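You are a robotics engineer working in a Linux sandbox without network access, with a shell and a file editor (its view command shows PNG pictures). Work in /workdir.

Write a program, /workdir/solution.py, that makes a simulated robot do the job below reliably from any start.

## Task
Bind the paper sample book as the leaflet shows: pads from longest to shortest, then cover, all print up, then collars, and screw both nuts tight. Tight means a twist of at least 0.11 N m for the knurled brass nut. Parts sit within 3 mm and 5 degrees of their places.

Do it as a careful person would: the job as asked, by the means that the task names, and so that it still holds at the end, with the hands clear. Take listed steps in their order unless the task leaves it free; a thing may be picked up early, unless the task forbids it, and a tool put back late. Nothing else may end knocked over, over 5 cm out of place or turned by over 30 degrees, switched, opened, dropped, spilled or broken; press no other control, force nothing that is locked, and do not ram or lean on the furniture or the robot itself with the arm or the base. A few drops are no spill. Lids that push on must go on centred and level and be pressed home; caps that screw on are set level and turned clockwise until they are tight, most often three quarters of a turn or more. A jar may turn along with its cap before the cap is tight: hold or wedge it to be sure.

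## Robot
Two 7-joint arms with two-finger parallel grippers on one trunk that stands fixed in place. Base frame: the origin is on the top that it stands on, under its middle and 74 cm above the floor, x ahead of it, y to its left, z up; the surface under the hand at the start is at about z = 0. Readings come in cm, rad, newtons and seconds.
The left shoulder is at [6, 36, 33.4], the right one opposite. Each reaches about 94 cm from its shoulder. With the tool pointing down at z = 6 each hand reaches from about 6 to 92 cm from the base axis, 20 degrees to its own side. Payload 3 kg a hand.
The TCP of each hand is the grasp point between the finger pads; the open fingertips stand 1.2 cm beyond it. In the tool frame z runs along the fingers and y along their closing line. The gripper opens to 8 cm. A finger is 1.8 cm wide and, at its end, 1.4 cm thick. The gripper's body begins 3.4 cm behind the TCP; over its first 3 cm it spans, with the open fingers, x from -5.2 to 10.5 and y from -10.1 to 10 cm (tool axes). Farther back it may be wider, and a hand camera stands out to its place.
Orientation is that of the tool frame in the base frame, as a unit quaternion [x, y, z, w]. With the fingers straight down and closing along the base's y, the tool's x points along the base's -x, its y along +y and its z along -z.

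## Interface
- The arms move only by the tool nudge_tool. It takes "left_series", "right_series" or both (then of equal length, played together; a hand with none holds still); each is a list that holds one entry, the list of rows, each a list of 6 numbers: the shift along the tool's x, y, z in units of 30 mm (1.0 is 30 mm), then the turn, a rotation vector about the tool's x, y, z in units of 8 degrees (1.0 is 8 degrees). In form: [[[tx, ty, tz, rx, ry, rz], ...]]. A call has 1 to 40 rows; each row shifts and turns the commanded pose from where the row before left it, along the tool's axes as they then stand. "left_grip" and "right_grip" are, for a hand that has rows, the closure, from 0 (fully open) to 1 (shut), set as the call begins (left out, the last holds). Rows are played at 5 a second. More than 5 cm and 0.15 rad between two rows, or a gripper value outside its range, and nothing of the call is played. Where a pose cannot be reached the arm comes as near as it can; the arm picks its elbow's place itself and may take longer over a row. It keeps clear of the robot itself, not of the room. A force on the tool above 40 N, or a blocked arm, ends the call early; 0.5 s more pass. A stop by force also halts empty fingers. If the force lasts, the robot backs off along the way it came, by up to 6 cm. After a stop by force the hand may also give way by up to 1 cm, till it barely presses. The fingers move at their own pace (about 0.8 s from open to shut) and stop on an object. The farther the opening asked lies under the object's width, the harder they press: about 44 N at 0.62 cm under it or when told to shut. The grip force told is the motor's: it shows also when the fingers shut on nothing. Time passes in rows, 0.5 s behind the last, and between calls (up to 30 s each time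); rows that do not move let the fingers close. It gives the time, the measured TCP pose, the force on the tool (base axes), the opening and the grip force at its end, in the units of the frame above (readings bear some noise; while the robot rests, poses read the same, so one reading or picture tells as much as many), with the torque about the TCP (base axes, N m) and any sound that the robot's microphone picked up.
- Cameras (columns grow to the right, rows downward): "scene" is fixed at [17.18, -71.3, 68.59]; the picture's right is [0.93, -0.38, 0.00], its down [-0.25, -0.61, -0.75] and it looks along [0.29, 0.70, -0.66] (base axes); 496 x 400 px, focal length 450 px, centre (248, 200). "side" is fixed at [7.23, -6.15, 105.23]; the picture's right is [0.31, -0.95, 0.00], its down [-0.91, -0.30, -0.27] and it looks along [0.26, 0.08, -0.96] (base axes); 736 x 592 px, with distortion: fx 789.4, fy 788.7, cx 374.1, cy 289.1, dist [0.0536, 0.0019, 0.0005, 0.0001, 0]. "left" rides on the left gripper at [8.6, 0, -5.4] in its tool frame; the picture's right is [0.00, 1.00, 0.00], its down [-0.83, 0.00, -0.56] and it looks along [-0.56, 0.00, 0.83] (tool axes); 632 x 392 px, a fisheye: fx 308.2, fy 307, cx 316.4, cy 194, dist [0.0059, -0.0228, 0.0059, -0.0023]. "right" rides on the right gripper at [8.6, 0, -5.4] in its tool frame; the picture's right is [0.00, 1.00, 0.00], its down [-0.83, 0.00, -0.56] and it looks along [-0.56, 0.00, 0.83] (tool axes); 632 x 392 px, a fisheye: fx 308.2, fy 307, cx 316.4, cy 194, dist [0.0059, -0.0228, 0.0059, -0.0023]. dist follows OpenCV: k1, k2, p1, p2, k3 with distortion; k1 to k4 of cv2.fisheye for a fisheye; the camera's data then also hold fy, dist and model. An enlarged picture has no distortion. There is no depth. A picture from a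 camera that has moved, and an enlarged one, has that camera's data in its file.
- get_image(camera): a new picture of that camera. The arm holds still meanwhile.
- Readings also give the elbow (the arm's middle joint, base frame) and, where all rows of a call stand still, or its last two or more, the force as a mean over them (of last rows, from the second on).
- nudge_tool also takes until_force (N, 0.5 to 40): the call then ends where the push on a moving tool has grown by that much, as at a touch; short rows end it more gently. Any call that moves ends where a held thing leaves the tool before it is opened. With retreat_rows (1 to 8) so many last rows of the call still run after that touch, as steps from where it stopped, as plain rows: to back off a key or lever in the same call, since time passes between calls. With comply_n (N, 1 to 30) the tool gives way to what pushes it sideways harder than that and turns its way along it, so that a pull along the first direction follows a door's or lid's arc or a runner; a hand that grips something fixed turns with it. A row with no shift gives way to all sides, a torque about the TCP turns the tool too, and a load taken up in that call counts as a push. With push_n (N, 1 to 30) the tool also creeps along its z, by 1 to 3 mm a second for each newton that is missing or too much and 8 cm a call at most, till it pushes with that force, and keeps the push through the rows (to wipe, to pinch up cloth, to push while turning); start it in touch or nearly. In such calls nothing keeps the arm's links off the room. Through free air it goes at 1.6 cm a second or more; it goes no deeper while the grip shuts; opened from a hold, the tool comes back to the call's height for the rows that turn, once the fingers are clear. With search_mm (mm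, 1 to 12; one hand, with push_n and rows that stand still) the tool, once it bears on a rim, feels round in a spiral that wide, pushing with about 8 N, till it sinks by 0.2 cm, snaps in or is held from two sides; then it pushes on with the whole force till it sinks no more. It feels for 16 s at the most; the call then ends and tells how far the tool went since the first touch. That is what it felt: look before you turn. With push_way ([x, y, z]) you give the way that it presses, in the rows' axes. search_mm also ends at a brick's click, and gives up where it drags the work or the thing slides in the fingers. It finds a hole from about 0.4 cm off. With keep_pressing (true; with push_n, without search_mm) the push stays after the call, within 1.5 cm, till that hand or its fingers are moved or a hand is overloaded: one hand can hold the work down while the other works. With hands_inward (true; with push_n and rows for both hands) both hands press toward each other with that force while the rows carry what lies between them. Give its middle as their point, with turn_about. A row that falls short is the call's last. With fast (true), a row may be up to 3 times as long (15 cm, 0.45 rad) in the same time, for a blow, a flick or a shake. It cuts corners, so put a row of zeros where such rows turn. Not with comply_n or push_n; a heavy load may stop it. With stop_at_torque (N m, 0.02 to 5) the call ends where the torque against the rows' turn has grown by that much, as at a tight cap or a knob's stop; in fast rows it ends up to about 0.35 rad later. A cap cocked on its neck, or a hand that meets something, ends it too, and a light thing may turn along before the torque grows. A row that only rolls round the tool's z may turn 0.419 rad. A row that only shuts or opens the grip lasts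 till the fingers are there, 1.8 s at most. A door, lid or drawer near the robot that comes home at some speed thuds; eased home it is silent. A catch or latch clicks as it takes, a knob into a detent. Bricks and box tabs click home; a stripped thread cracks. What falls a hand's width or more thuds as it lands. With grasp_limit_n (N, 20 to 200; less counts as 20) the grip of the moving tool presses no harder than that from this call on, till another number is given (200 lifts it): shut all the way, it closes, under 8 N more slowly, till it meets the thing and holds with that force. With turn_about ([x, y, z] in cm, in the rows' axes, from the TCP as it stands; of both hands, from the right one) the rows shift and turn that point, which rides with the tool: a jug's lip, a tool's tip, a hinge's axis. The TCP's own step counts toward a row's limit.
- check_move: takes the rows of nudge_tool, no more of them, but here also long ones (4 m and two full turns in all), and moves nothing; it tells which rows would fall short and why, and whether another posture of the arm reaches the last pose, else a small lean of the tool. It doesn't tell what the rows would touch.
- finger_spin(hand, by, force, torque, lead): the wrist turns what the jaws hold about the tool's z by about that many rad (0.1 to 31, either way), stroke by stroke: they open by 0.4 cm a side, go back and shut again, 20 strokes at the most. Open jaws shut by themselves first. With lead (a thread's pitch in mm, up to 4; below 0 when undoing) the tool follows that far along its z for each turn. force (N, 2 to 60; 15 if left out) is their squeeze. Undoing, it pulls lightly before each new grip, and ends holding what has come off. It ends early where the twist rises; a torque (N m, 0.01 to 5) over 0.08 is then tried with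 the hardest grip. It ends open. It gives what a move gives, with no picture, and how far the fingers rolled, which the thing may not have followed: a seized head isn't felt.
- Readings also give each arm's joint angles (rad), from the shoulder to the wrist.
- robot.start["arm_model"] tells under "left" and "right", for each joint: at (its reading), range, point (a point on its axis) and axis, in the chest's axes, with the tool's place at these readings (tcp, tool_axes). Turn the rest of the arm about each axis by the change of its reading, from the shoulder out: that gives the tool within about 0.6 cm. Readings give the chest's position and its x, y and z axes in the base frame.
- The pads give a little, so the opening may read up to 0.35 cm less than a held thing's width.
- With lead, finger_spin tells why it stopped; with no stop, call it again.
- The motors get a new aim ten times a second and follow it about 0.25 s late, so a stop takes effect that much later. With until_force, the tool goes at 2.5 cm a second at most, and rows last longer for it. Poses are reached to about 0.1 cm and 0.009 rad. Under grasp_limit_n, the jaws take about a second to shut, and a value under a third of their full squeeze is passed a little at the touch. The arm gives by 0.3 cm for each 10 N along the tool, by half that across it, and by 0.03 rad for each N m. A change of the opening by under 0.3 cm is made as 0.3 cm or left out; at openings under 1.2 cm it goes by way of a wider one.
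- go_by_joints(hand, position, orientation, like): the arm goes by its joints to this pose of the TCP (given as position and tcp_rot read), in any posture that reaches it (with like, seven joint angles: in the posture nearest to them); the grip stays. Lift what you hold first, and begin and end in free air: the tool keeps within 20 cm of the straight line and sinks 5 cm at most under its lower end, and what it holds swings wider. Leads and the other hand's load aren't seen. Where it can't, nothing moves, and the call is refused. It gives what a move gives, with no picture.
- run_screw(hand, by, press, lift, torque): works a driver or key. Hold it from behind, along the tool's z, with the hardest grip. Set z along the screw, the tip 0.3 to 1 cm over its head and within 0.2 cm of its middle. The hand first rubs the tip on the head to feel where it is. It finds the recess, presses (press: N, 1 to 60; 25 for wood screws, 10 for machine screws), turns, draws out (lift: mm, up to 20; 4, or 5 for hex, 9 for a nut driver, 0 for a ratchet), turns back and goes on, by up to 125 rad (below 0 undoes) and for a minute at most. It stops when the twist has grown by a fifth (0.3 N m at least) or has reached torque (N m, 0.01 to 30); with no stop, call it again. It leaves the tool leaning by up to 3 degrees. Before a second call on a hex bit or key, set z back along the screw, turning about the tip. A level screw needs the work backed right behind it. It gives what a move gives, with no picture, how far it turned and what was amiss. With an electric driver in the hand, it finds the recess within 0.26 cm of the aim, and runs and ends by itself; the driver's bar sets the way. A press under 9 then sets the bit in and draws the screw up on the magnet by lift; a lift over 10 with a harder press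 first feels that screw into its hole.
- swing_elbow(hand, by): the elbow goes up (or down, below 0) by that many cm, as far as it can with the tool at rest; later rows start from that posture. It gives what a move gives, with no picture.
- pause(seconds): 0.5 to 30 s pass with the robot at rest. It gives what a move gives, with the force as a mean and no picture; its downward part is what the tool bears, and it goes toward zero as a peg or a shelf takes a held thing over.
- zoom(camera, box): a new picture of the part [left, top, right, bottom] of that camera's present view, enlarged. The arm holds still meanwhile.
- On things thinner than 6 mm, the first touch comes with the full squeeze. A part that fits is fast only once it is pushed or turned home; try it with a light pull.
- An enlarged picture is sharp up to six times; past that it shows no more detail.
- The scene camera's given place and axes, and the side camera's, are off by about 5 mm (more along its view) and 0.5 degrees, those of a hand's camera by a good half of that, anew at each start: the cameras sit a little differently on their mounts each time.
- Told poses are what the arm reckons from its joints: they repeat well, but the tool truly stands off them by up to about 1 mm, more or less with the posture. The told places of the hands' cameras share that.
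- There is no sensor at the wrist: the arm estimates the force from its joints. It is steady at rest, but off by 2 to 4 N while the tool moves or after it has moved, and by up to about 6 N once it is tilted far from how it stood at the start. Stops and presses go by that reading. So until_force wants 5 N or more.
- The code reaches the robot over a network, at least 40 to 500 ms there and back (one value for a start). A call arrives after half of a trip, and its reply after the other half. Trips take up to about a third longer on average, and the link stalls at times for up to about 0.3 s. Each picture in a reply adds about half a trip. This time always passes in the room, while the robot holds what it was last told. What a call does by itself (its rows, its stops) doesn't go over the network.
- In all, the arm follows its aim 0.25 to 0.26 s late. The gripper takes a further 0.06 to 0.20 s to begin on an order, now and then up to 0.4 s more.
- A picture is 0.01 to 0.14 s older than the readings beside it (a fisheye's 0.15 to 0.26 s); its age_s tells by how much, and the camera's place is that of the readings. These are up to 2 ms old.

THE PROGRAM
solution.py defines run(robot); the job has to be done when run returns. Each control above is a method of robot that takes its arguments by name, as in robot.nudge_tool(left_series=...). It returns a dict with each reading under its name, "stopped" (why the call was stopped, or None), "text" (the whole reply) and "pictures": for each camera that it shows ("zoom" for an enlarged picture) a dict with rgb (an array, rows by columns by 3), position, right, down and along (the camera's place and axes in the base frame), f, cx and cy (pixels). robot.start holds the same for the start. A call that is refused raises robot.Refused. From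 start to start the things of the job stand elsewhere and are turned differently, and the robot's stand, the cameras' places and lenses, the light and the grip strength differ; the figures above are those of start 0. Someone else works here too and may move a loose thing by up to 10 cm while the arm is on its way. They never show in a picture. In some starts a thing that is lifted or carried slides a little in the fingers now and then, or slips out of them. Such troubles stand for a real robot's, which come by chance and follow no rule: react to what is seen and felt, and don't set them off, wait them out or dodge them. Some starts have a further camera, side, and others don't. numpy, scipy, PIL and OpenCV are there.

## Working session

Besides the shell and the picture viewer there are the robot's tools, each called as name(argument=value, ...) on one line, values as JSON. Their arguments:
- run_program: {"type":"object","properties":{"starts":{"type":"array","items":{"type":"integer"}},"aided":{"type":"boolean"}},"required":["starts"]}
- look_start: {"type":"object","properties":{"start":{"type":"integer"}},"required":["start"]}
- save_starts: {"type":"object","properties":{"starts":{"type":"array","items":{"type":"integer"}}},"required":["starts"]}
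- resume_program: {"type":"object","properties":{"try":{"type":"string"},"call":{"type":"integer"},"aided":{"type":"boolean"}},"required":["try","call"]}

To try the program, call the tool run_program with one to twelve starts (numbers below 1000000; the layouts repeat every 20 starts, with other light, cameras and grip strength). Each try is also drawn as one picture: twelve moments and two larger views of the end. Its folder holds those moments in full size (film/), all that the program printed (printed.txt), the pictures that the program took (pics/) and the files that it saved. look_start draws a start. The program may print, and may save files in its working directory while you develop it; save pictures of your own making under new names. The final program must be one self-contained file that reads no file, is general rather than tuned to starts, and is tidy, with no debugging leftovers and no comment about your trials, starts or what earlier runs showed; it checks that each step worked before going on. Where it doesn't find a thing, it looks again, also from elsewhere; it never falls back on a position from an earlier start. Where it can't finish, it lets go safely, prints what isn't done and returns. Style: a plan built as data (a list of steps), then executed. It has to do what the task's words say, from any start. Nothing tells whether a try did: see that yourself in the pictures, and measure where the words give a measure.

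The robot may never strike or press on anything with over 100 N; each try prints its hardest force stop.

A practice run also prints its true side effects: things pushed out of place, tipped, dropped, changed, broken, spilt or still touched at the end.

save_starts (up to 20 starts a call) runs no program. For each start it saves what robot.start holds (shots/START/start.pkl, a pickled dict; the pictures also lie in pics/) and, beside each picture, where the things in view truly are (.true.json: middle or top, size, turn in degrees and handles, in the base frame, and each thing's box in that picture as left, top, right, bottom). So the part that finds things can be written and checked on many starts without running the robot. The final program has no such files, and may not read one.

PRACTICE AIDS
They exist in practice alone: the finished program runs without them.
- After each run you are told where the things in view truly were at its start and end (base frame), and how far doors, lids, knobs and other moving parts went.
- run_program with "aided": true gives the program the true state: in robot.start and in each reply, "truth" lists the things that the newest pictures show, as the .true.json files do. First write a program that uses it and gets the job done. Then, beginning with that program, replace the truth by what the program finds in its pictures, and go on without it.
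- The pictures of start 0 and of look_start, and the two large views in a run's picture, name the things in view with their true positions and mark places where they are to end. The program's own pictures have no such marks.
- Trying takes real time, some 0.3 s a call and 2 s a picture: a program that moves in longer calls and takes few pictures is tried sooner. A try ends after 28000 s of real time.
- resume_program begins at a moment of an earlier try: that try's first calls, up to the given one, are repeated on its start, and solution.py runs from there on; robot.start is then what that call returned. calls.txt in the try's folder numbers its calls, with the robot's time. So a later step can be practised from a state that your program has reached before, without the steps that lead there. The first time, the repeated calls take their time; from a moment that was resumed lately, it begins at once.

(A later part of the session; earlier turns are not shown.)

```bash
cd /workdir; cat src/g_job.py
```

```text
# ---------------------------------------------------------------------------------- handling

Grasp = namedtuple("Grasp", "cost hold width opening")
Grasp.__doc__ = "A way to take a thing: its pose in the tool, its width there, and the fingers' opening on the way in."

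GRIP_FORCE = 32
STEEP = 40
FAR_RIGHT = -20
HANDOVER = Pose((40, 0, 26), turn(Z, 90) @ turn(Y, 90))
PITCHES = (0, 10, 20, 30, 40, 50, -10, -25)
FINGER_ROOM = ((0.45, 0.0), (0.2, 0.5), (0.05, 1.5))  # room to spare, and what it adds to a grasp's cost


def sheet_grasps(thing, offsets, facings):
    """Across the sheet at these offsets from its middle, the camera toward its holes (180) or away (0)."""
    depths = ((1.8 * thing.half[2], 0), (thing.half[2], 0.3), (0.1, 0.7), (-0.8 * thing.half[2], 1.3))
    best_view = np.clip(4 * (thing.mouth[0] - 4), 0, 18)
    for offset, facing, pitch, (depth, shallowness), opening in itertools.product(
            offsets, facings, PITCHES, depths, (7.0, 6.3)):
        R = pointing_down(facing, pitch)
        ahead = turn(Z, facing) @ -X
        p = offset * X - 0.9 * np.sin(np.radians(pitch)) * ahead + (finger_drop(pitch) - depth - thing.half[2]) * Z
        cost = abs(offset - 0.4) / 3 + abs(pitch - best_view) / 40
        cost += shallowness * (1 + abs(pitch) / 80) + (7 - opening) / 2
        yield Grasp(cost, Pose(p, R).inverse, SHEET_WIDTH, opening)


def upright_grasps(part):
    """From straight above, so that the grooves in the fingers centre the collar or nut."""
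    heights = (0.18, 0.35) if part.shape is COLLAR else (0.4, 0.65, 0.95)
    for yaw, height, play in itertools.product(range(-190, 41, 10), heights, (1.0, 0.55)):
        tool = Pose(part.pose.p + (FINGER_REACH + height - part.half[2]) * Z, pointing_down(yaw))
        cost = abs(yaw) / 200 + 2 * (height - heights[0]) + (1 - play)
        yield Grasp(cost, tool.inverse @ level(part.pose.p, 0), 2 * part.half[0], 2 * part.half[0] + play)


def shifting_grasps(part):
    """All ways to pinch a collar or nut. Best are those from which the hand, by pitching, can stand it up."""
    for yaw, pitch in itertools.product(heading(part.pose.R[:, 2]) + np.arange(0, 360, 15), PITCHES):
        R = pointing_down(yaw, pitch).T @ part.pose.R
        sides = [part.shape.contacts(side * R[1]) @ R.T for side in (1, -1)]
        width, askew = np.ptp(np.vstack(sides)[:, 1]), 45 - abs(angle_between(R[:, 2], Y) % 90 - 45)
        cost = part.unrest(pointing_down(0, righting_pitch(part, R)) @ R) / 12 + askew / 15 + abs(pitch) / 100
        for x, z in itertools.product(np.linspace(-0.75, 0.75, 7), np.linspace(0.45, 1.45, 5)):
            inside = min(np.minimum(FINGER_HALF_WIDTH - np.abs(points[:, 0] + x), FINGER_REACH - points[:, 2] - z).max()
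                         for points in sides)
            for play in (1.0, 0.55) if inside > 0.28 else ():
                off_centre = x ** 2 + (z - 0.4) ** 2
                yield Grasp(cost + 2 * off_centre + (1 - play), Pose((x, 0, z), R), width, width + play)


def righting_pitch(part, R):
    """The pitch at which to set down a collar or nut that has these axes in the tool."""
    return min(range(-25, 51, 5), key=lambda pitch: part.unrest(pointing_down(0, pitch) @ R) + abs(pitch) / 10)


class Handler(Bench):
    """Picking things up and putting them down."""

    def touches_down(self, thing, grasp, tool):
        """Whether the open fingers all but stand on the surface that a sheet lies on."""
        return not thing.is_round and not self.has_room(tool.shifted(-0.2 * Z), grasp.opening, thing, padding=0)

    def fits(self, thing, grasp, tool, padding):
        """Whether the hand has room for a grasp, and closes on nothing but the thing even if it comes a little low."""
        if not self.has_room(tool, grasp.opening, thing, padding):
            return False
        slack = 0.0 if thing.is_round or self.touches_down(thing, grasp, tool) else 0.1
        return self.has_room(tool.shifted(-slack * Z), grasp.width - 0.3, thing, padding=0)

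    def choose_grasp(self, hand, thing, grasps, destinations):
        """The best grasp with room for the hand, from which it can also get to one of the destinations."""
        def reachable(tool):
            key = tuple(np.round(np.r_[tool.p[:2] / 1.5, rotvec(tool.R) * 8]))
            if key not in known:
                known[key] = self.can_reach(hand, tool)
            return known[key]

        known, options = {}, []
        for grasp in grasps:
            tool = thing.pose @ grasp.hold.inverse
            cost = grasp.cost + hand.strain(tool) + sum(sameness(tool, tried) for tried in thing.tried_grasps)
            options += [(cost + tightness, grasp, tool, padding) for padding, tightness in FINGER_ROOM]
        for _, grasp, tool, padding in sorted(options, key=lambda option: option[0]):
            if self.fits(thing, grasp, tool, padding) and reachable(tool):
                if any(reachable(goal) for goal in itertools.islice(destinations(thing, grasp.hold), 4)):
                    return grasp
        return None

    def pick_up(self, hand, thing, grasps, destinations):
        """Take the thing by the best of the grasps; False if none of them will do."""
        for _ in range(4):
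            grasp = self.choose_grasp(hand, thing, grasps, destinations)
            if grasp is None:
                break
            if not hand.calibrated:
                self.calibrate(hand)
            self.travel(hand, (thing.pose @ grasp.hold.inverse).shifted(APPROACH * Z), opening=grasp.opening)
            self.last_look(hand, thing)
            tool = thing.pose @ grasp.hold.inverse
            thing.tried_grasps.append(tool)
            if self.fits(thing, grasp, tool.shifted(0.04 * Z), padding=0) and hand.reaches(tool):
                self.take(hand, thing, grasp, tool)
                self.lift(hand)
                return True
        return False

    def take(self, hand, thing, grasp, tool):
        """Go down and close. For a sheet that lies flat on something, the fingers first feel for that surface."""
        further = 0.4 * self.touches_down(thing, grasp, tool)
        hand.settle(tool.shifted(1.6 * Z), tolerance=0.1)
        meant = hand.aim.shifted(-1.6 * Z)
        short = hand.feel(meant.shifted(-further * Z))
        if short > 0.35 + further:
            raise Setback(f"the fingers landed on something beside the {thing.name}")
        if short or further:
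            hand.move(hand.aim.shifted((0.04 if further else 0.12) * Z) if short else meant)
        self.grip(hand, thing, grasp)

    @staticmethod
    def grip(hand, thing, grasp):
        hand.close(GRIP_FORCE)
        if not -0.45 < hand.opening - grasp.width < 0.2:
            hand.open(grasp.opening)
            raise Setback(f"the fingers did not close on the {thing.name}")
        hand.load, hand.hold = thing, grasp.hold

    def lift(self, hand):
        """Raise the load clear of the posts. A sheet that may hang on them is levelled first, or it would jam."""
        thing, rise = hand.load, APPROACH
        mouth = thing.pose @ thing.mouth
        if self.at_posts(thing, thing.pose):
            rise = max(TIP_HEIGHT + 1 - mouth[2], 1.5)
            if not thing.is_round and mouth[2] > thing.pose.p[2] and thing.pose.tilt < STEEP:
                hand.move(hand.aim.turned(aligning(thing.pose.R[:, 2], Z), mouth), step=0.3)
        hand.move(hand.aim.shifted(rise * Z), step=0.8)

    def last_look(self, hand, thing):
        """Just above the thing, make sure that it is still there and take its exact place."""
        if thing.is_round:
            view = hand.look(thing.pose.p + box_corners((1.5, 1.5, 1)))
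            match = identify([view], thing.shape, [thing.pose], (0.5, 0.5) + (FIXED,) * 4, play=0.8, good=0.65)
        else:
            view = hand.look()
            match = self.refine(thing, [view], [thing.pose], play=1.2)
            self.refit_boards([view], thing.pose.p)
        if match.score < 0.45:
            raise Setback(f"the {thing.name} is no longer where it was")
        thing.pose = match.pose

    def check_load(self, hand):
        """Measure how the load sits in the fingers; it may have slid or pivoted. Gives the picture."""
        thing, tool = hand.load, hand.pose
        held = tool @ hand.hold
        if thing.is_round:
            view = hand.look(held.p + box_corners((1, 1, 1)))
        else:
            front = thing.grid[(hand.hold @ thing.grid)[:, 0] > -1.5]
            view = hand.look(held @ front)
        pivot = tool @ (0, 0, 0.8)
        poses = [held.turned(turn(tool.R[:, 1], angle), pivot).shifted(-sag * Z)
                 for sag in (0, 0.4, 0.8) for angle in (0, -4, 4, -9, 9, -15, 15, -24, 24)]
        freedom = (0.4, 0.1, 0.4, FIXED, 6, FIXED) if thing.is_round else (0.5, 0.1, 0.4, 1, 6, 1)
        match = identify([view], thing.shape, poses, freedom, play=1.2, good=0.65, axes=tool.R)
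        if match.score < 0.4:
            raise Setback(f"the {thing.name} sits askew in the fingers")
        hand.hold = tool.inverse @ match.pose
        return view

    def resting_places(self, thing, hold):
        """Tool poses at which a thing, held like this, can be left lying tidily; the nearest first."""
        return self.open_spots(thing, hold) if thing.is_round else self.vacant_slots(thing, hold)

    def open_spots(self, part, hold):
        """On the emptied pad boards, a tipped part lying lengthwise so that the hand can pitch freely over it."""
        pitch = righting_pitch(part, hold.R)
        turns = [pointing_down(yaw, pitch) for yaw in sorted(range(-180, 180, 15), key=abs)]
        turns = [R for R in turns if part.unrest(R @ hold.R) < TOPPLING_LEAN or abs((R @ hold.R)[1, 2]) < 0.14]
        solid = np.vstack([HAND_BODY, *finger_parts(3.2), hold @ part.shape.rings[:, :3]])
        spots = [board.pose @ (x, y, BOARD_TOP / 2) for board in self.pad_boards for x in (-3, 3) for y in (-7.3, 7.3)]
        for spot in sorted(spots, key=lambda spot: np.linalg.norm(spot - part.pose.p)):
            if all(self.has_room(Pose(spot + 2 * Z, pointing_down(0, extreme)), 3.0, part) for extreme in (-25, 50)):
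                for R in turns[:2]:
                    tool = Pose(spot - R @ hold.p, R).at_height(spot[2] + 0.12 - (solid @ R[2]).min())
                    if self.has_room(tool, 3.2, part):
                        yield tool

    def vacant_slots(self, thing, hold):
        """On the rails of the pad boards or, failing that, on the stack behind the posts."""
        blocks = self.blocks(thing)
        slots = [level(board.pose @ (x, 0, 0), board.pose.yaw + swing).at_height(thing.height)
                 for board in self.pad_boards for x in MIDDLE_SLOTS for swing in (90, -90)
                 if abs(wrap(board.pose.yaw + swing - self.book.yaw)) < 90]
        slots.sort(key=lambda slot: np.linalg.norm(slot.p - thing.pose.p))
        slots = [slot @ Pose(along * X) for along in (0, 1.2, -1.2) for slot in slots]
        for slot in (*slots, self.book @ thing.seat.shifted(-2.2 * X)):
            vacant = surface_heights(blocks, slot @ (1.05 * thing.grid)).max() < slot.p[2]
            if vacant and self.has_room((slot @ hold.inverse).shifted(0.2 * Z), 7.0, thing, padding=0.1):
                yield slot @ hold.inverse

    def put_down(self, hand):
        """Leave the load at a tidy place or, failing that, on whatever is under it."""
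        thing = hand.load
        places = itertools.islice(self.resting_places(thing, hand.hold), 16)
        tool = next((tool for tool in places if self.can_reach(hand, tool)), None)
        if tool:
            self.travel(hand, tool.shifted(APPROACH * Z))
            hand.move(tool.shifted(1.2 * Z), step=0.8)
        hand.feel(tool.shifted(0.05 * Z) if tool else hand.aim.at_height(FINGER_REACH))
        left_at = hand.pose @ hand.hold
        thing.pose = Pose(left_at.p) if thing.is_round else left_at
        hand.open(hand.opening + 1.4)
        hand.move(hand.aim.shifted(APPROACH * Z), step=0.8)

    def carry_aside(self, hand, thing, grasps):
        if not self.pick_up(hand, thing, grasps, self.resting_places):
            return False
        self.check_load(hand)
        self.put_down(hand)
        return True

    def ways_out(self, thing, grasps):
        """Shifts for a thing that is hemmed in; first those that leave it unpropped, with room for most grasps."""
        def merit(shift):
            way = thing.pose @ thing.grid + 0.12 * Z + np.linspace(0, 1, 9)[:, None, None] * shift
            clearance = np.minimum(distances(blocks, way, padding=-0.25).min(axis=1), 0)
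            there, propped = thing.pose.shifted(shift), 0.0
            if not thing.is_round:
                there = level(there.p, there.yaw).at_height(self.ground_under(thing, there) + thing.half[2])
                propped = np.ptp(surface_heights(blocks, there @ (0.95 * thing.grid)))
            room = sum(self.fits(thing, grasp, there @ grasp.hold.inverse, 0.3) for grasp in sample)
            gain = np.sqrt(room) + (-0.05 if room else 0.02) * np.linalg.norm(shift)
            return gain - propped + 20 * (clearance.min() - clearance[0])

        blocks, sample = self.blocks(thing), grasps[::len(grasps) // 100 | 1]
        if thing.is_round:
            shifts = itertools.product((2, 3.5, 5, 7), range(0, 360, 30))
        else:
            shifts = itertools.product((1, 2, 3, 4.5, 6, 8, 10, 13), thing.pose.yaw + np.arange(0, 360, 90))
        return sorted((distance * turn(Z, angle) @ X for distance, angle in shifts), key=merit, reverse=True)

    def pushing_poses(self, thing, shift):
        """Where the shut fingers can stand behind a thing, as low as they can follow it through the shift."""
        way, points = unit(shift), thing.pose @ thing.grid
        points = points[np.abs((points - thing.pose.p) @ np.cross(way, Z)) < 0.7]
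        rear = points[points @ way < (points @ way).min() + 0.3]
        for pitch, (swing, gap) in itertools.product((0, 25, -15), ((0, 1.6), (180, 1.6), (90, 2.2), (-90, 2.2))):
            behind = Pose(rear.mean(axis=0) - gap * way, pointing_down(heading(way) + swing, pitch))
            for dip in np.arange(1.6, 0.15, -0.07):
                start = behind.at_height(rear[:, 2].max() - dip + finger_drop(pitch))
                stroke = [start.shifted(t * (shift + 0.7 * way)) for t in np.linspace(0, 1, 8)]
                if all(self.has_room(tool, 0.3, thing, padding=0.1) for tool in stroke):
                    if self.has_room(start.shifted(APPROACH * Z), 0.3):
                        yield start, stroke[-1]
                    break

    def push_clear(self, hand, thing, grasps):
        """Slide a thing to where there is more room; False if this hand cannot get behind it."""
        for shift in self.ways_out(thing, grasps):
            for start, end in self.pushing_poses(thing, shift):
                if self.can_reach(hand, start) and self.can_reach(hand, end):
                    self.travel(hand, start.shifted(APPROACH * Z), opening=0.3)
< truncated lines 263-379 >
...lf.left, self.left.load
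        poses = self.sighting_poses(thing, hand.hold)
        tool = next((tool for tool in poses if hand.reaches(self.in_aisle(tool, tool.p[2]), tool)), None)
        if tool is None:
            raise Setback(f"the {thing.name} hides the posts")
        self.travel(hand, tool)
        view = self.check_load(hand)
        if not thing.is_round and holes_shown(view, thing, hand.pose @ hand.hold) < 0.45:
            raise Setback(f"the holes of the {thing.name} are not at this end")
        self.locate_posts(hand)

    def enter(self, depth):
        """Bring the load down over the posts' tips by this much."""
        hand, thing = self.left, self.left.load
        for miss in ((0, 0), (0, 0), (0.12, 0), (-0.12, 0), (0, 0.12), (0, -0.12)):
            self.sight_posts()
            above = self.over_seat(thing, hand.hold, 0.4).shifted(self.book.R[:, :2] @ miss)
            hand.move(above.at_height(hand.aim.p[2]), step=1.5)
            hand.settle(above, hand.hold @ thing.mouth)
            hand.feel(hand.aim.shifted(-(0.4 + depth) * Z), step=0.08)
            self.check_load(hand)
            if self.load_height() < -0.6 * depth:
                return
            hand.move(hand.aim.shifted((1 + depth) * Z), step=0.4)
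        raise Setback(f"the {thing.name} will not go onto the posts")

    def pass_shoulder(self):
        """A hole's rim catches where the thread meets the shank, so ease the load past it with a slight sway."""
        hand, thing = self.left, self.left.load
        for _ in range(4):
            drop = self.load_height() + THREAD_LENGTH + 0.3
            rows = np.arange(1, 33)
            hand.play([hand.aim.shifted(0.13 * np.sin(row * np.pi / 4) * self.book.R[:, 0] - drop * row / 32 * Z)
                       for row in rows])
            self.check_load(hand)
            if self.load_height() < -THREAD_LENGTH - 0.15:
                return
            hand.settle(self.over_seat(thing, hand.hold, -ENTRY_DEPTH), hand.hold @ thing.mouth)
        raise Setback(f"the {thing.name} sticks on the posts")

    def slide_on(self):
        """Thread the sheet or collar that the left hand holds, let go of it at its seat and see that it lies there."""
        hand, thing = self.left, self.left.load
        self.enter(ENTRY_DEPTH)
        self.pass_shoulder()
        release = hand.aim.at_height(self.release_pose(thing, hand.hold).p[2])
        if hand.feel(release, step=0.25, force=8) > 0.6:
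            raise Setback(f"the {thing.name} does not slide down the posts")
        self.let_go_and_check()

    def let_go_and_check(self):
        hand, thing = self.left, self.left.load
        hand.open(2 * thing.half[1] + (0.8 if thing.is_round else 1.6))
        thing.pose = self.book @ thing.seat
        raised = hand.aim.shifted(APPROACH * Z)
        hand.move(raised, raised, step=0.8)
        if thing.is_round:
            view = hand.look(thing.pose.p + box_corners((1.5, 1.5, 1)))
            match = identify([view], thing.shape, [thing.pose], (0.1, 0.1, 0.5, 1, 1, FIXED), play=0.8, good=0.6)
        else:
            match = self.refine(thing, [hand.look()], [thing.pose], play=0.8)
        thing.pose = match.pose
        if match.score < 0.4 or not self.confirm_seated(thing):
            raise Setback(f"the {thing.name} did not settle in its place")

    def confirm_seated(self, thing):
        off = self.book.inverse @ thing.pose @ thing.mouth - thing.seat @ thing.mouth
        level_enough = (thing.lean(thing.pose.R) < 12 if thing.is_round else
                        thing.pose.tilt < 4.5 and abs(wrap(thing.pose.yaw - self.book.yaw)) < 5)
        thing.bound = bool(np.hypot(*off[:2]) < 0.5 and abs(off[2]) < 0.25 and level_enough)
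        self.set_book(self.book)
        return thing.bound

    def add_sheet(self, index):
        thing = self.sheets[index]
        all_along = np.linspace(1 - thing.half[0], thing.half[0] - 1, 2 * int(thing.half[0]) - 1)
        for _ in range(6):
            self.survey()
            self.find_sheet(thing)
            if not thing.face_down and self.confirm_seated(thing):
                return
            grasps = list(sheet_grasps(thing, (0, 0.7, -0.7, 1.4, -1.4), [180]))
            if not self.pick_up(self.left, thing, grasps, self.seat_places):
                self.rearrange(thing, list(sheet_grasps(thing, all_along, [180, 0])))
            elif thing.face_down:
                self.turn_over()
            else:
                self.slide_on()
                return
        raise Setback(f"the {thing.name} cannot be taken the right way round")

    def fetch(self, part):
        """Get a collar or nut upright into the left hand. False if it turns out to be in its place already."""
        for _ in range(4):
            self.survey()
            self.find_small_part(part)
            if self.confirm_seated(part):
                return False
            if part.lean(part.pose.R) < 8:
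                part.pose = Pose(part.pose.p)
                if self.pick_up(self.left, part, list(upright_grasps(part)), self.seat_places):
                    return True
            if all([self.confirm_place(other) for other in self.neighbours(part)]):
                self.rearrange(part, list(shifting_grasps(part)))
        raise Setback(f"the {part.name} cannot be stood upright")

    def add_collar(self, index):
        if self.fetch(self.collars[index]):
            self.slide_on()

    def add_nut(self, index):
        if self.fetch(self.nuts[index]):
            self.enter(NUT_SLIP_ON + 0.05)
            self.let_go_and_check()

    def astride_book(self):
        """The right hand's pose with a finger on either side of the book's far end, well away from the nuts."""
        height = self.book.p[2] - TIP_HEIGHT + MAT_TOP + 0.25 + finger_drop(-25)
        return Pose(self.book @ (-17.6 * X), pointing_down(self.book.yaw, -25)).at_height(height)

    def way_to_book(self):
        """Where the right hand's way down to the book begins, and its way back ends."""
        return self.in_aisle(self.astride_book(), 22).shifted(-4 * Y)

    def book_is_steadied(self):
        return self.book is not None and np.linalg.norm(self.right.aim.p - self.astride_book().p) < 1.5

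    def steady_book(self):
        """Set the right hand astride the book, so that it cannot turn along with a nut."""
        hand = self.right
        if self.book_is_steadied():
            return
        self.survey()
        self.stand_over(self.left, self.book.p, (2, 0, 4), self.book.yaw - 90)
        hand.go_by_joints(self.way_to_book(), ELBOW_IN)
        self.travel(hand, self.astride_book().shifted(5 * Z), opening=FULL_OPENING)
        self.locate_posts(self.left)
        hand.settle(self.astride_book().shifted(2.5 * Z), tolerance=0.15)
        if hand.feel(hand.aim.shifted(-2.5 * Z)) > 0.3:
            raise Setback("the right hand landed on the book")

    def clear_hands(self):
        if self.book_is_steadied():
            self.right.open(FULL_OPENING)
            self.right.move(self.right.aim.shifted(5 * Z), step=0.8)
            self.travel(self.right, self.way_to_book())
        super().clear_hands()

    def around_nut(self, index, yaw):
        """The left hand's pose for turning a nut; within the stroke its fingers miss the other one."""
        middle = self.book @ self.collars[index].seat.p + (COLLAR.half[2] + NUT.half[2]) * Z
        return Pose(middle + 0.85 * Z, pointing_down(self.book.yaw - 90 + yaw))

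    def hover_over_nut(self, index, yaw):
        self.travel(self.left, self.around_nut(index, yaw).shifted(APPROACH * Z), opening=NUT_CLEAR)

    def gap_under_nut(self, index):
        """Look at a nut from two sides; gives how far it is off its collar, below 0 once it squeezes the pads."""
        hand, nut, views = self.left, self.nuts[index], []
        for yaw in (-STROKE, STROKE):
            self.hover_over_nut(index, yaw)
            self.locate_posts(hand)
            views.append(hand.look(nut.pose.p + box_corners((1.5, 1.5, 1))))
        match = identify(views, NUT, [nut.pose], (0.3, 0.3, 0.4, 2, 2, FIXED), play=0.8, good=0.7)
        if match.score < 0.5:
            raise Setback("the nut is not to be seen on its post")
        nut.seat = nut.seat.at_height(match.pose.p[2] - self.book.p[2])
        return (nut.seat @ nut.mouth - self.collars[index].seat.p)[2] - COLLAR.half[2]

    def reach_for_nut(self, index):
        hand = self.left
        self.hover_over_nut(index, STROKE)
        self.locate_posts(hand)
        tool = self.around_nut(index, STROKE)
        hand.settle(tool.shifted(2.2 * Z))
        if hand.feel(hand.aim.shifted(-2.2 * Z), step=0.25) > 0.3:
            raise Setback("the fingers landed on a nut")

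    def leave_nut(self):
        self.left.move(self.left.aim.at_height(TIP_HEIGHT + APPROACH + 0.7), step=1.2)

    def run_nut_down(self, index):
        """Spin a nut down onto its collar, with a grip so light that it slips once the nut is snug."""
        hand, nut = self.left, self.nuts[index]
        advance = THREAD_PITCH * 2 * STROKE / 360
        self.steady_book()
        for _ in range(4):
            gap = self.gap_under_nut(index)
            if gap < 0.06:
                return
            self.reach_for_nut(index)
            for _ in range(round((gap + STACK_GIVE) / advance)):
                hand.roll(2 * STROKE, NUT_LIGHT_GRIP)
                hand.roll(-2 * STROKE, NUT_CLEAR)
                nut.seat = nut.seat.shifted(-advance * Z)
            self.leave_nut()
        raise Setback("the nut does not go down")

    def knurl_angle(self, index):
        """How the ridges stand on the nut between the fingers."""
        nut = self.nuts[index]
        view = self.left.look(nut.pose.p + box_corners((1.2, 1.2, 1)))
        match = identify([view], NUT, [nut.pose], (0.3, 0.3, 0.1, FIXED, FIXED, FIXED), play=0.6, good=0.6)
        if match.score < 0.45:
            raise Setback("the nut is not to be seen between the fingers")
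        return ridge_angle(view, match.pose.p)

    def pressed_stroke(self, degrees):
        """Turn with the fingertips pressing on the cover, which takes load and friction off the nut; then go back."""
        pressing = [(depth, 0) for depth in np.linspace(0, PRESS_DEPTH, 6)]
        turning = [(PRESS_DEPTH, angle) for angle in (*np.linspace(0, degrees, 11), degrees)]
        self.left.screw([*pressing, *turning, (0, degrees)], SHUT, NUT_GRIP_FORCE)
        returning = [(-0.15, angle) for angle in np.linspace(0, -degrees, 6)]
        self.left.screw([(0, 0), *returning, (0, -degrees)], NUT_CLEAR)

    def turn_until_still(self, index, strokes):
        """Clamp the book and turn a nut until its ridges have stood still through so many strokes in a row.

        Strokes of two lengths alternate, so that a turn by a whole number of ridges cannot pass for none.
        """
        hand = self.left
        self.steady_book()
        self.hover_over_nut(index, STROKE)
        self.right.close(20)
        if abs(self.right.opening - SHEET_WIDTH) > 0.4:
            raise Setback("the right hand has no hold of the book")
        self.reach_for_nut(index)
        cover = self.sheets[-1]
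        touching = hand.aim.at_height(cover.pose.p[2] + cover.half[2] + FINGER_REACH)
        if not 0 < hand.feel(touching.shifted(-0.6 * Z)) < 0.9:
            raise Setback("the fingertips did not land on the cover")
        angles = [self.knurl_angle(index)]
        for stroke in range(14):
            self.pressed_stroke(2 * STROKE - stroke % 2 * 180 / RIDGES)
            angles.append(self.knurl_angle(index))
            turns = wrap(RIDGES * np.diff(angles[-strokes - 1:])) / RIDGES
            if len(turns) == strokes and np.abs(turns).max() < 1:
                return
        raise Setback("the nut does not come to a stop")

    def turn_nut_home(self, index):
        self.turn_until_still(index, strokes=1)
        self.leave_nut()
        self.right.open(FULL_OPENING)

    def try_twist(self):
        """Give the nut a short, hard twist. The torque that goes as the fingers open is what it stood."""
        hand = self.left
        hand.roll(TRIAL_TURN, SHUT, NUT_GRIP_FORCE)
        twisting = hand.read("moment")[2]
        hand.open(NUT_CLEAR)
        return twisting - hand.read("moment")[2]

    def tighten_nut(self, index):
        """Turn a nut hard against its stop, then measure the twist that it stands with the fingers off the cover.

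        On the knurl the fingers bite and slip by turns, so that takes a series of short twists.
        """
        hand = self.left
        self.turn_until_still(index, strokes=2)
        hand.move(hand.aim.shifted(0.6 * Z))
        for _ in range(3):
            twist = max(self.try_twist() for _ in range(TRIALS))
            hand.roll(-TRIALS * TRIAL_TURN, NUT_CLEAR)
            if twist >= TIGHT:
                print(f"The {POST_NAMES[index]} nut turns no further and stood a twist of {twist:.2f} N m.")
                self.leave_nut()
                self.right.open(FULL_OPENING)
                return
        raise Setback("the nut does not come tight")

    def withdraw(self):
        self.clear_hands()
        self.park(self.right)
        self.park(self.left)

    def carry_out(self, step):
        for attempt in range(ATTEMPTS):
            try:
                if attempt:
                    self.clear_hands()
                step.action(self, *step.arguments)
                return True
            except (Setback, ValueError, cv2.error) as setback:
                print(f"{step.title}: {setback}")
        return False


# -------------------------------------------------------------------------------------- plan

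Step = namedtuple("Step", "title action arguments")

ATTEMPTS = 8
SHEET_NAMES = [name for name, _, _ in PADS] + ["cover"]
POST_NAMES = ["first", "second"]
PLAN = [
    Step("find the parts", Binder.get_bearings, ()),
    *[Step(f"put on the {name}", Binder.add_sheet, (i,)) for i, name in enumerate(SHEET_NAMES)],
    *[Step(f"put on the {name} collar", Binder.add_collar, (i,)) for i, name in enumerate(POST_NAMES)],
    *[Step(f"put on the {name} nut", Binder.add_nut, (i,)) for i, name in enumerate(POST_NAMES)],
    *[Step(f"run the {name} nut down", Binder.run_nut_down, (i,)) for i, name in enumerate(POST_NAMES)],
    *[Step(f"turn the {name} nut home", Binder.turn_nut_home, (i,)) for i, name in enumerate(POST_NAMES)],
    *[Step(f"tighten the {name} nut", Binder.tighten_nut, (i,)) for i, name in enumerate(POST_NAMES)],
    Step("take the hands away", Binder.withdraw, ()),
]


def run(robot):
    binder = Binder(robot)
    for index, step in enumerate(PLAN):
        if not binder.carry_out(step):
            undone = PLAN[index:-1] if binder.carry_out(PLAN[-1]) else PLAN[index:]
            print("Not done:", "; ".join(step.title for step in undone))
            return
    print("The book is bound and both nuts are tight.")
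```

```bash
cd /workdir; sed -n 260,382p src/g_job.py
```

```text
            for start, end in self.pushing_poses(thing, shift):
                if self.can_reach(hand, start) and self.can_reach(hand, end):
                    self.travel(hand, start.shifted(APPROACH * Z), opening=0.3)
                    short = hand.feel(start)
                    if short > 0.4:
                        raise Setback(f"the fingers cannot get down behind the {thing.name}")
                    short = hand.feel(end.at_height(hand.aim.p[2] + 0.15 * bool(short)), step=0.3, force=12)
                    thing.pose = thing.pose.shifted(shift - short * unit(shift))
                    hand.move(hand.aim.shifted(APPROACH * Z - 0.5 * unit(shift)), step=0.8)
                    return True
        return False

    def turn_over(self):
        """Pass the left hand's sheet to the right hand, which takes it from its other side and lays it down."""
        left, right, thing = self.left, self.right, self.left.load
        self.check_load(left)
        held_at = left.hold.inverse.p[0]
        beside = Pose((held_at - np.copysign(2.8, held_at), 0, FINGER_REACH - thing.half[2] - 0.15), pointing_down(0))
        grasp = Grasp(0, beside.inverse, SHEET_WIDTH, 7.0)
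        waiting = (overturned(HANDOVER) @ beside).turned(turn(Y, 180), HANDOVER.p).shifted(-8 * Y)
        self.travel(left, HANDOVER @ left.hold.inverse)
        self.travel(right, waiting, opening=grasp.opening)
        left.swing(Y, 90, HANDOVER.p)
        right.swing(Y, -90, HANDOVER.p)
        right.move(right.aim.shifted(8.1 * Y), step=0.8)
        self.grip(right, thing, grasp)
        left.open(grasp.opening)
        left.move(left.aim.shifted(8 * Y), step=1.5)
        left.swing(Y, -90, HANDOVER.p)
        right.swing(Y, 90, HANDOVER.p)
        self.park(left)
        self.put_down(right)

    def rearrange(self, thing, grasps):
        """Move a thing that lies awkwardly to where the left hand can take it as it needs to."""
        hands = [(self.left, self.right), (self.right, self.left)]
        if thing.pose.p[1] < FAR_RIGHT:
            hands.reverse()
        for means, (hand, other) in itertools.product((self.carry_aside, self.push_clear), hands):
            self.park(other)
            if means(hand, thing, grasps):
                return
        raise Setback(f"neither hand can get at the {thing.name}")

    def clear_hands(self):
        """Put down whatever is held, and raise both hands out of the way."""
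        for hand in (self.left, self.right):
            if not hand.load and hand.read("gripper_force") > 5:
                hand.open(min(1.3 * hand.opening, FULL_OPENING))
            hand.rise(14, 11, 8)
            if hand.load:
                self.put_down(hand)


# ----------------------------------------------------------------------------------- binding

SIGHTING_OFFSETS = ((2.4, 0), (3.4, 0), (4.5, 0), (5.5, 0), (0, 6.8), (0, -6.8), (-2.5, 6.8), (-2.5, -6.8))
ENTRY_DEPTH = 0.9
STROKE = 50
NUT_CLEAR, NUT_LIGHT_GRIP, SHUT = 2.3, 1.5, 0.0
NUT_GRIP_FORCE = 36
PRESS_DEPTH = 0.75  # the arm gives by this much under some 25 N
TIGHT = 0.11
TRIALS, TRIAL_TURN = 7, 6
STACK_GIVE = 0.08
ELBOW_IN = (-0.5, -0.7, 1.15, 2.75, 1.35, 1.0, -1.85)  # keeps the right wrist bent on its way down to the book


class Binder(Handler):
    """The steps of the job. Each begins with a fresh look, so that it can be repeated after a setback."""

    def get_bearings(self):
        for hand in (self.right, self.left):
            if self.book is None and hand.aim.p[2] < 32:
                hand.move(hand.aim.at_height(33))
        self.survey()
        self.calibrate(self.left)
        self.survey()
        self.sweep_for(self.collars + self.nuts, self.cover_board.pose.p, stretches=3)

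    def over_seat(self, thing, hold, height):
        """The tool pose that holds the thing level over its seat, with its mouth at this height over the tips."""
        target = self.book @ thing.seat.at_height(height + thing.half[2])
        if not thing.is_round:
            return target @ hold.inverse
        R = pointing_down(self.book.yaw - 90 + (STROKE if thing.shape is NUT else -STROKE) * 0.8)
        R = aligning(R @ hold.R[:, 2], Z) @ R
        return Pose(target.p - R @ hold.p, R)

    def release_pose(self, thing, hold):
        """As low over the seat as the fingers can go."""
        tool = self.over_seat(thing, hold, (thing.seat @ thing.mouth)[2])
        overhang = (self.book @ thing.seat @ thing.mouth)[2] - (tool @ finger_parts(0)[0])[:, 2].min()
        return tool.shifted(max(overhang + 0.2, 0) * Z)

    def sighting_poses(self, thing, hold):
        """Tool poses that hold the thing beside the posts, so that the camera sees them past it."""
        above = self.over_seat(thing, hold, 0.9 + 0.9 * self.nuts[0].bound)
        ahead = unit(above.R[:, 0] * (1, 1, 0))
        tips = self.book @ box_corners((0.4, 2.2, 0.45)) - 0.45 * Z
        for back, aside in SIGHTING_OFFSETS:
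            tool = above.shifted(aside * above.R[:, 1] - back * ahead)
            view = self.left.lens_at(tool, 2 * thing.half[1])
            view.cover(tool @ hold @ thing.corners)
            if view.sees(tips).all():
                yield tool

    def seat_places(self, thing, hold):
        """The release pose, if the thing can be threaded when it is held like this."""
        tool = self.release_pose(thing, hold)
        room = thing.is_round or self.has_room(tool, 7.2, thing)
        return [tool] if room and any(self.sighting_poses(thing, hold)) else []

    def load_height(self):
        """How far the mouth of the left hand's load is over the tips."""
        return (self.book.inverse @ self.left.pose @ self.left.hold @ self.left.load.mouth)[2]

    def sight_posts(self):
        """Hold the load beside the posts and measure both."""
        hand, thing = self.left, self.left.load
        poses = self.sighting_poses(thing, hand.hold)
        tool = next((tool for tool in poses if hand.reaches(self.in_aisle(tool, tool.p[2]), tool)), None)
        if tool is None:
```

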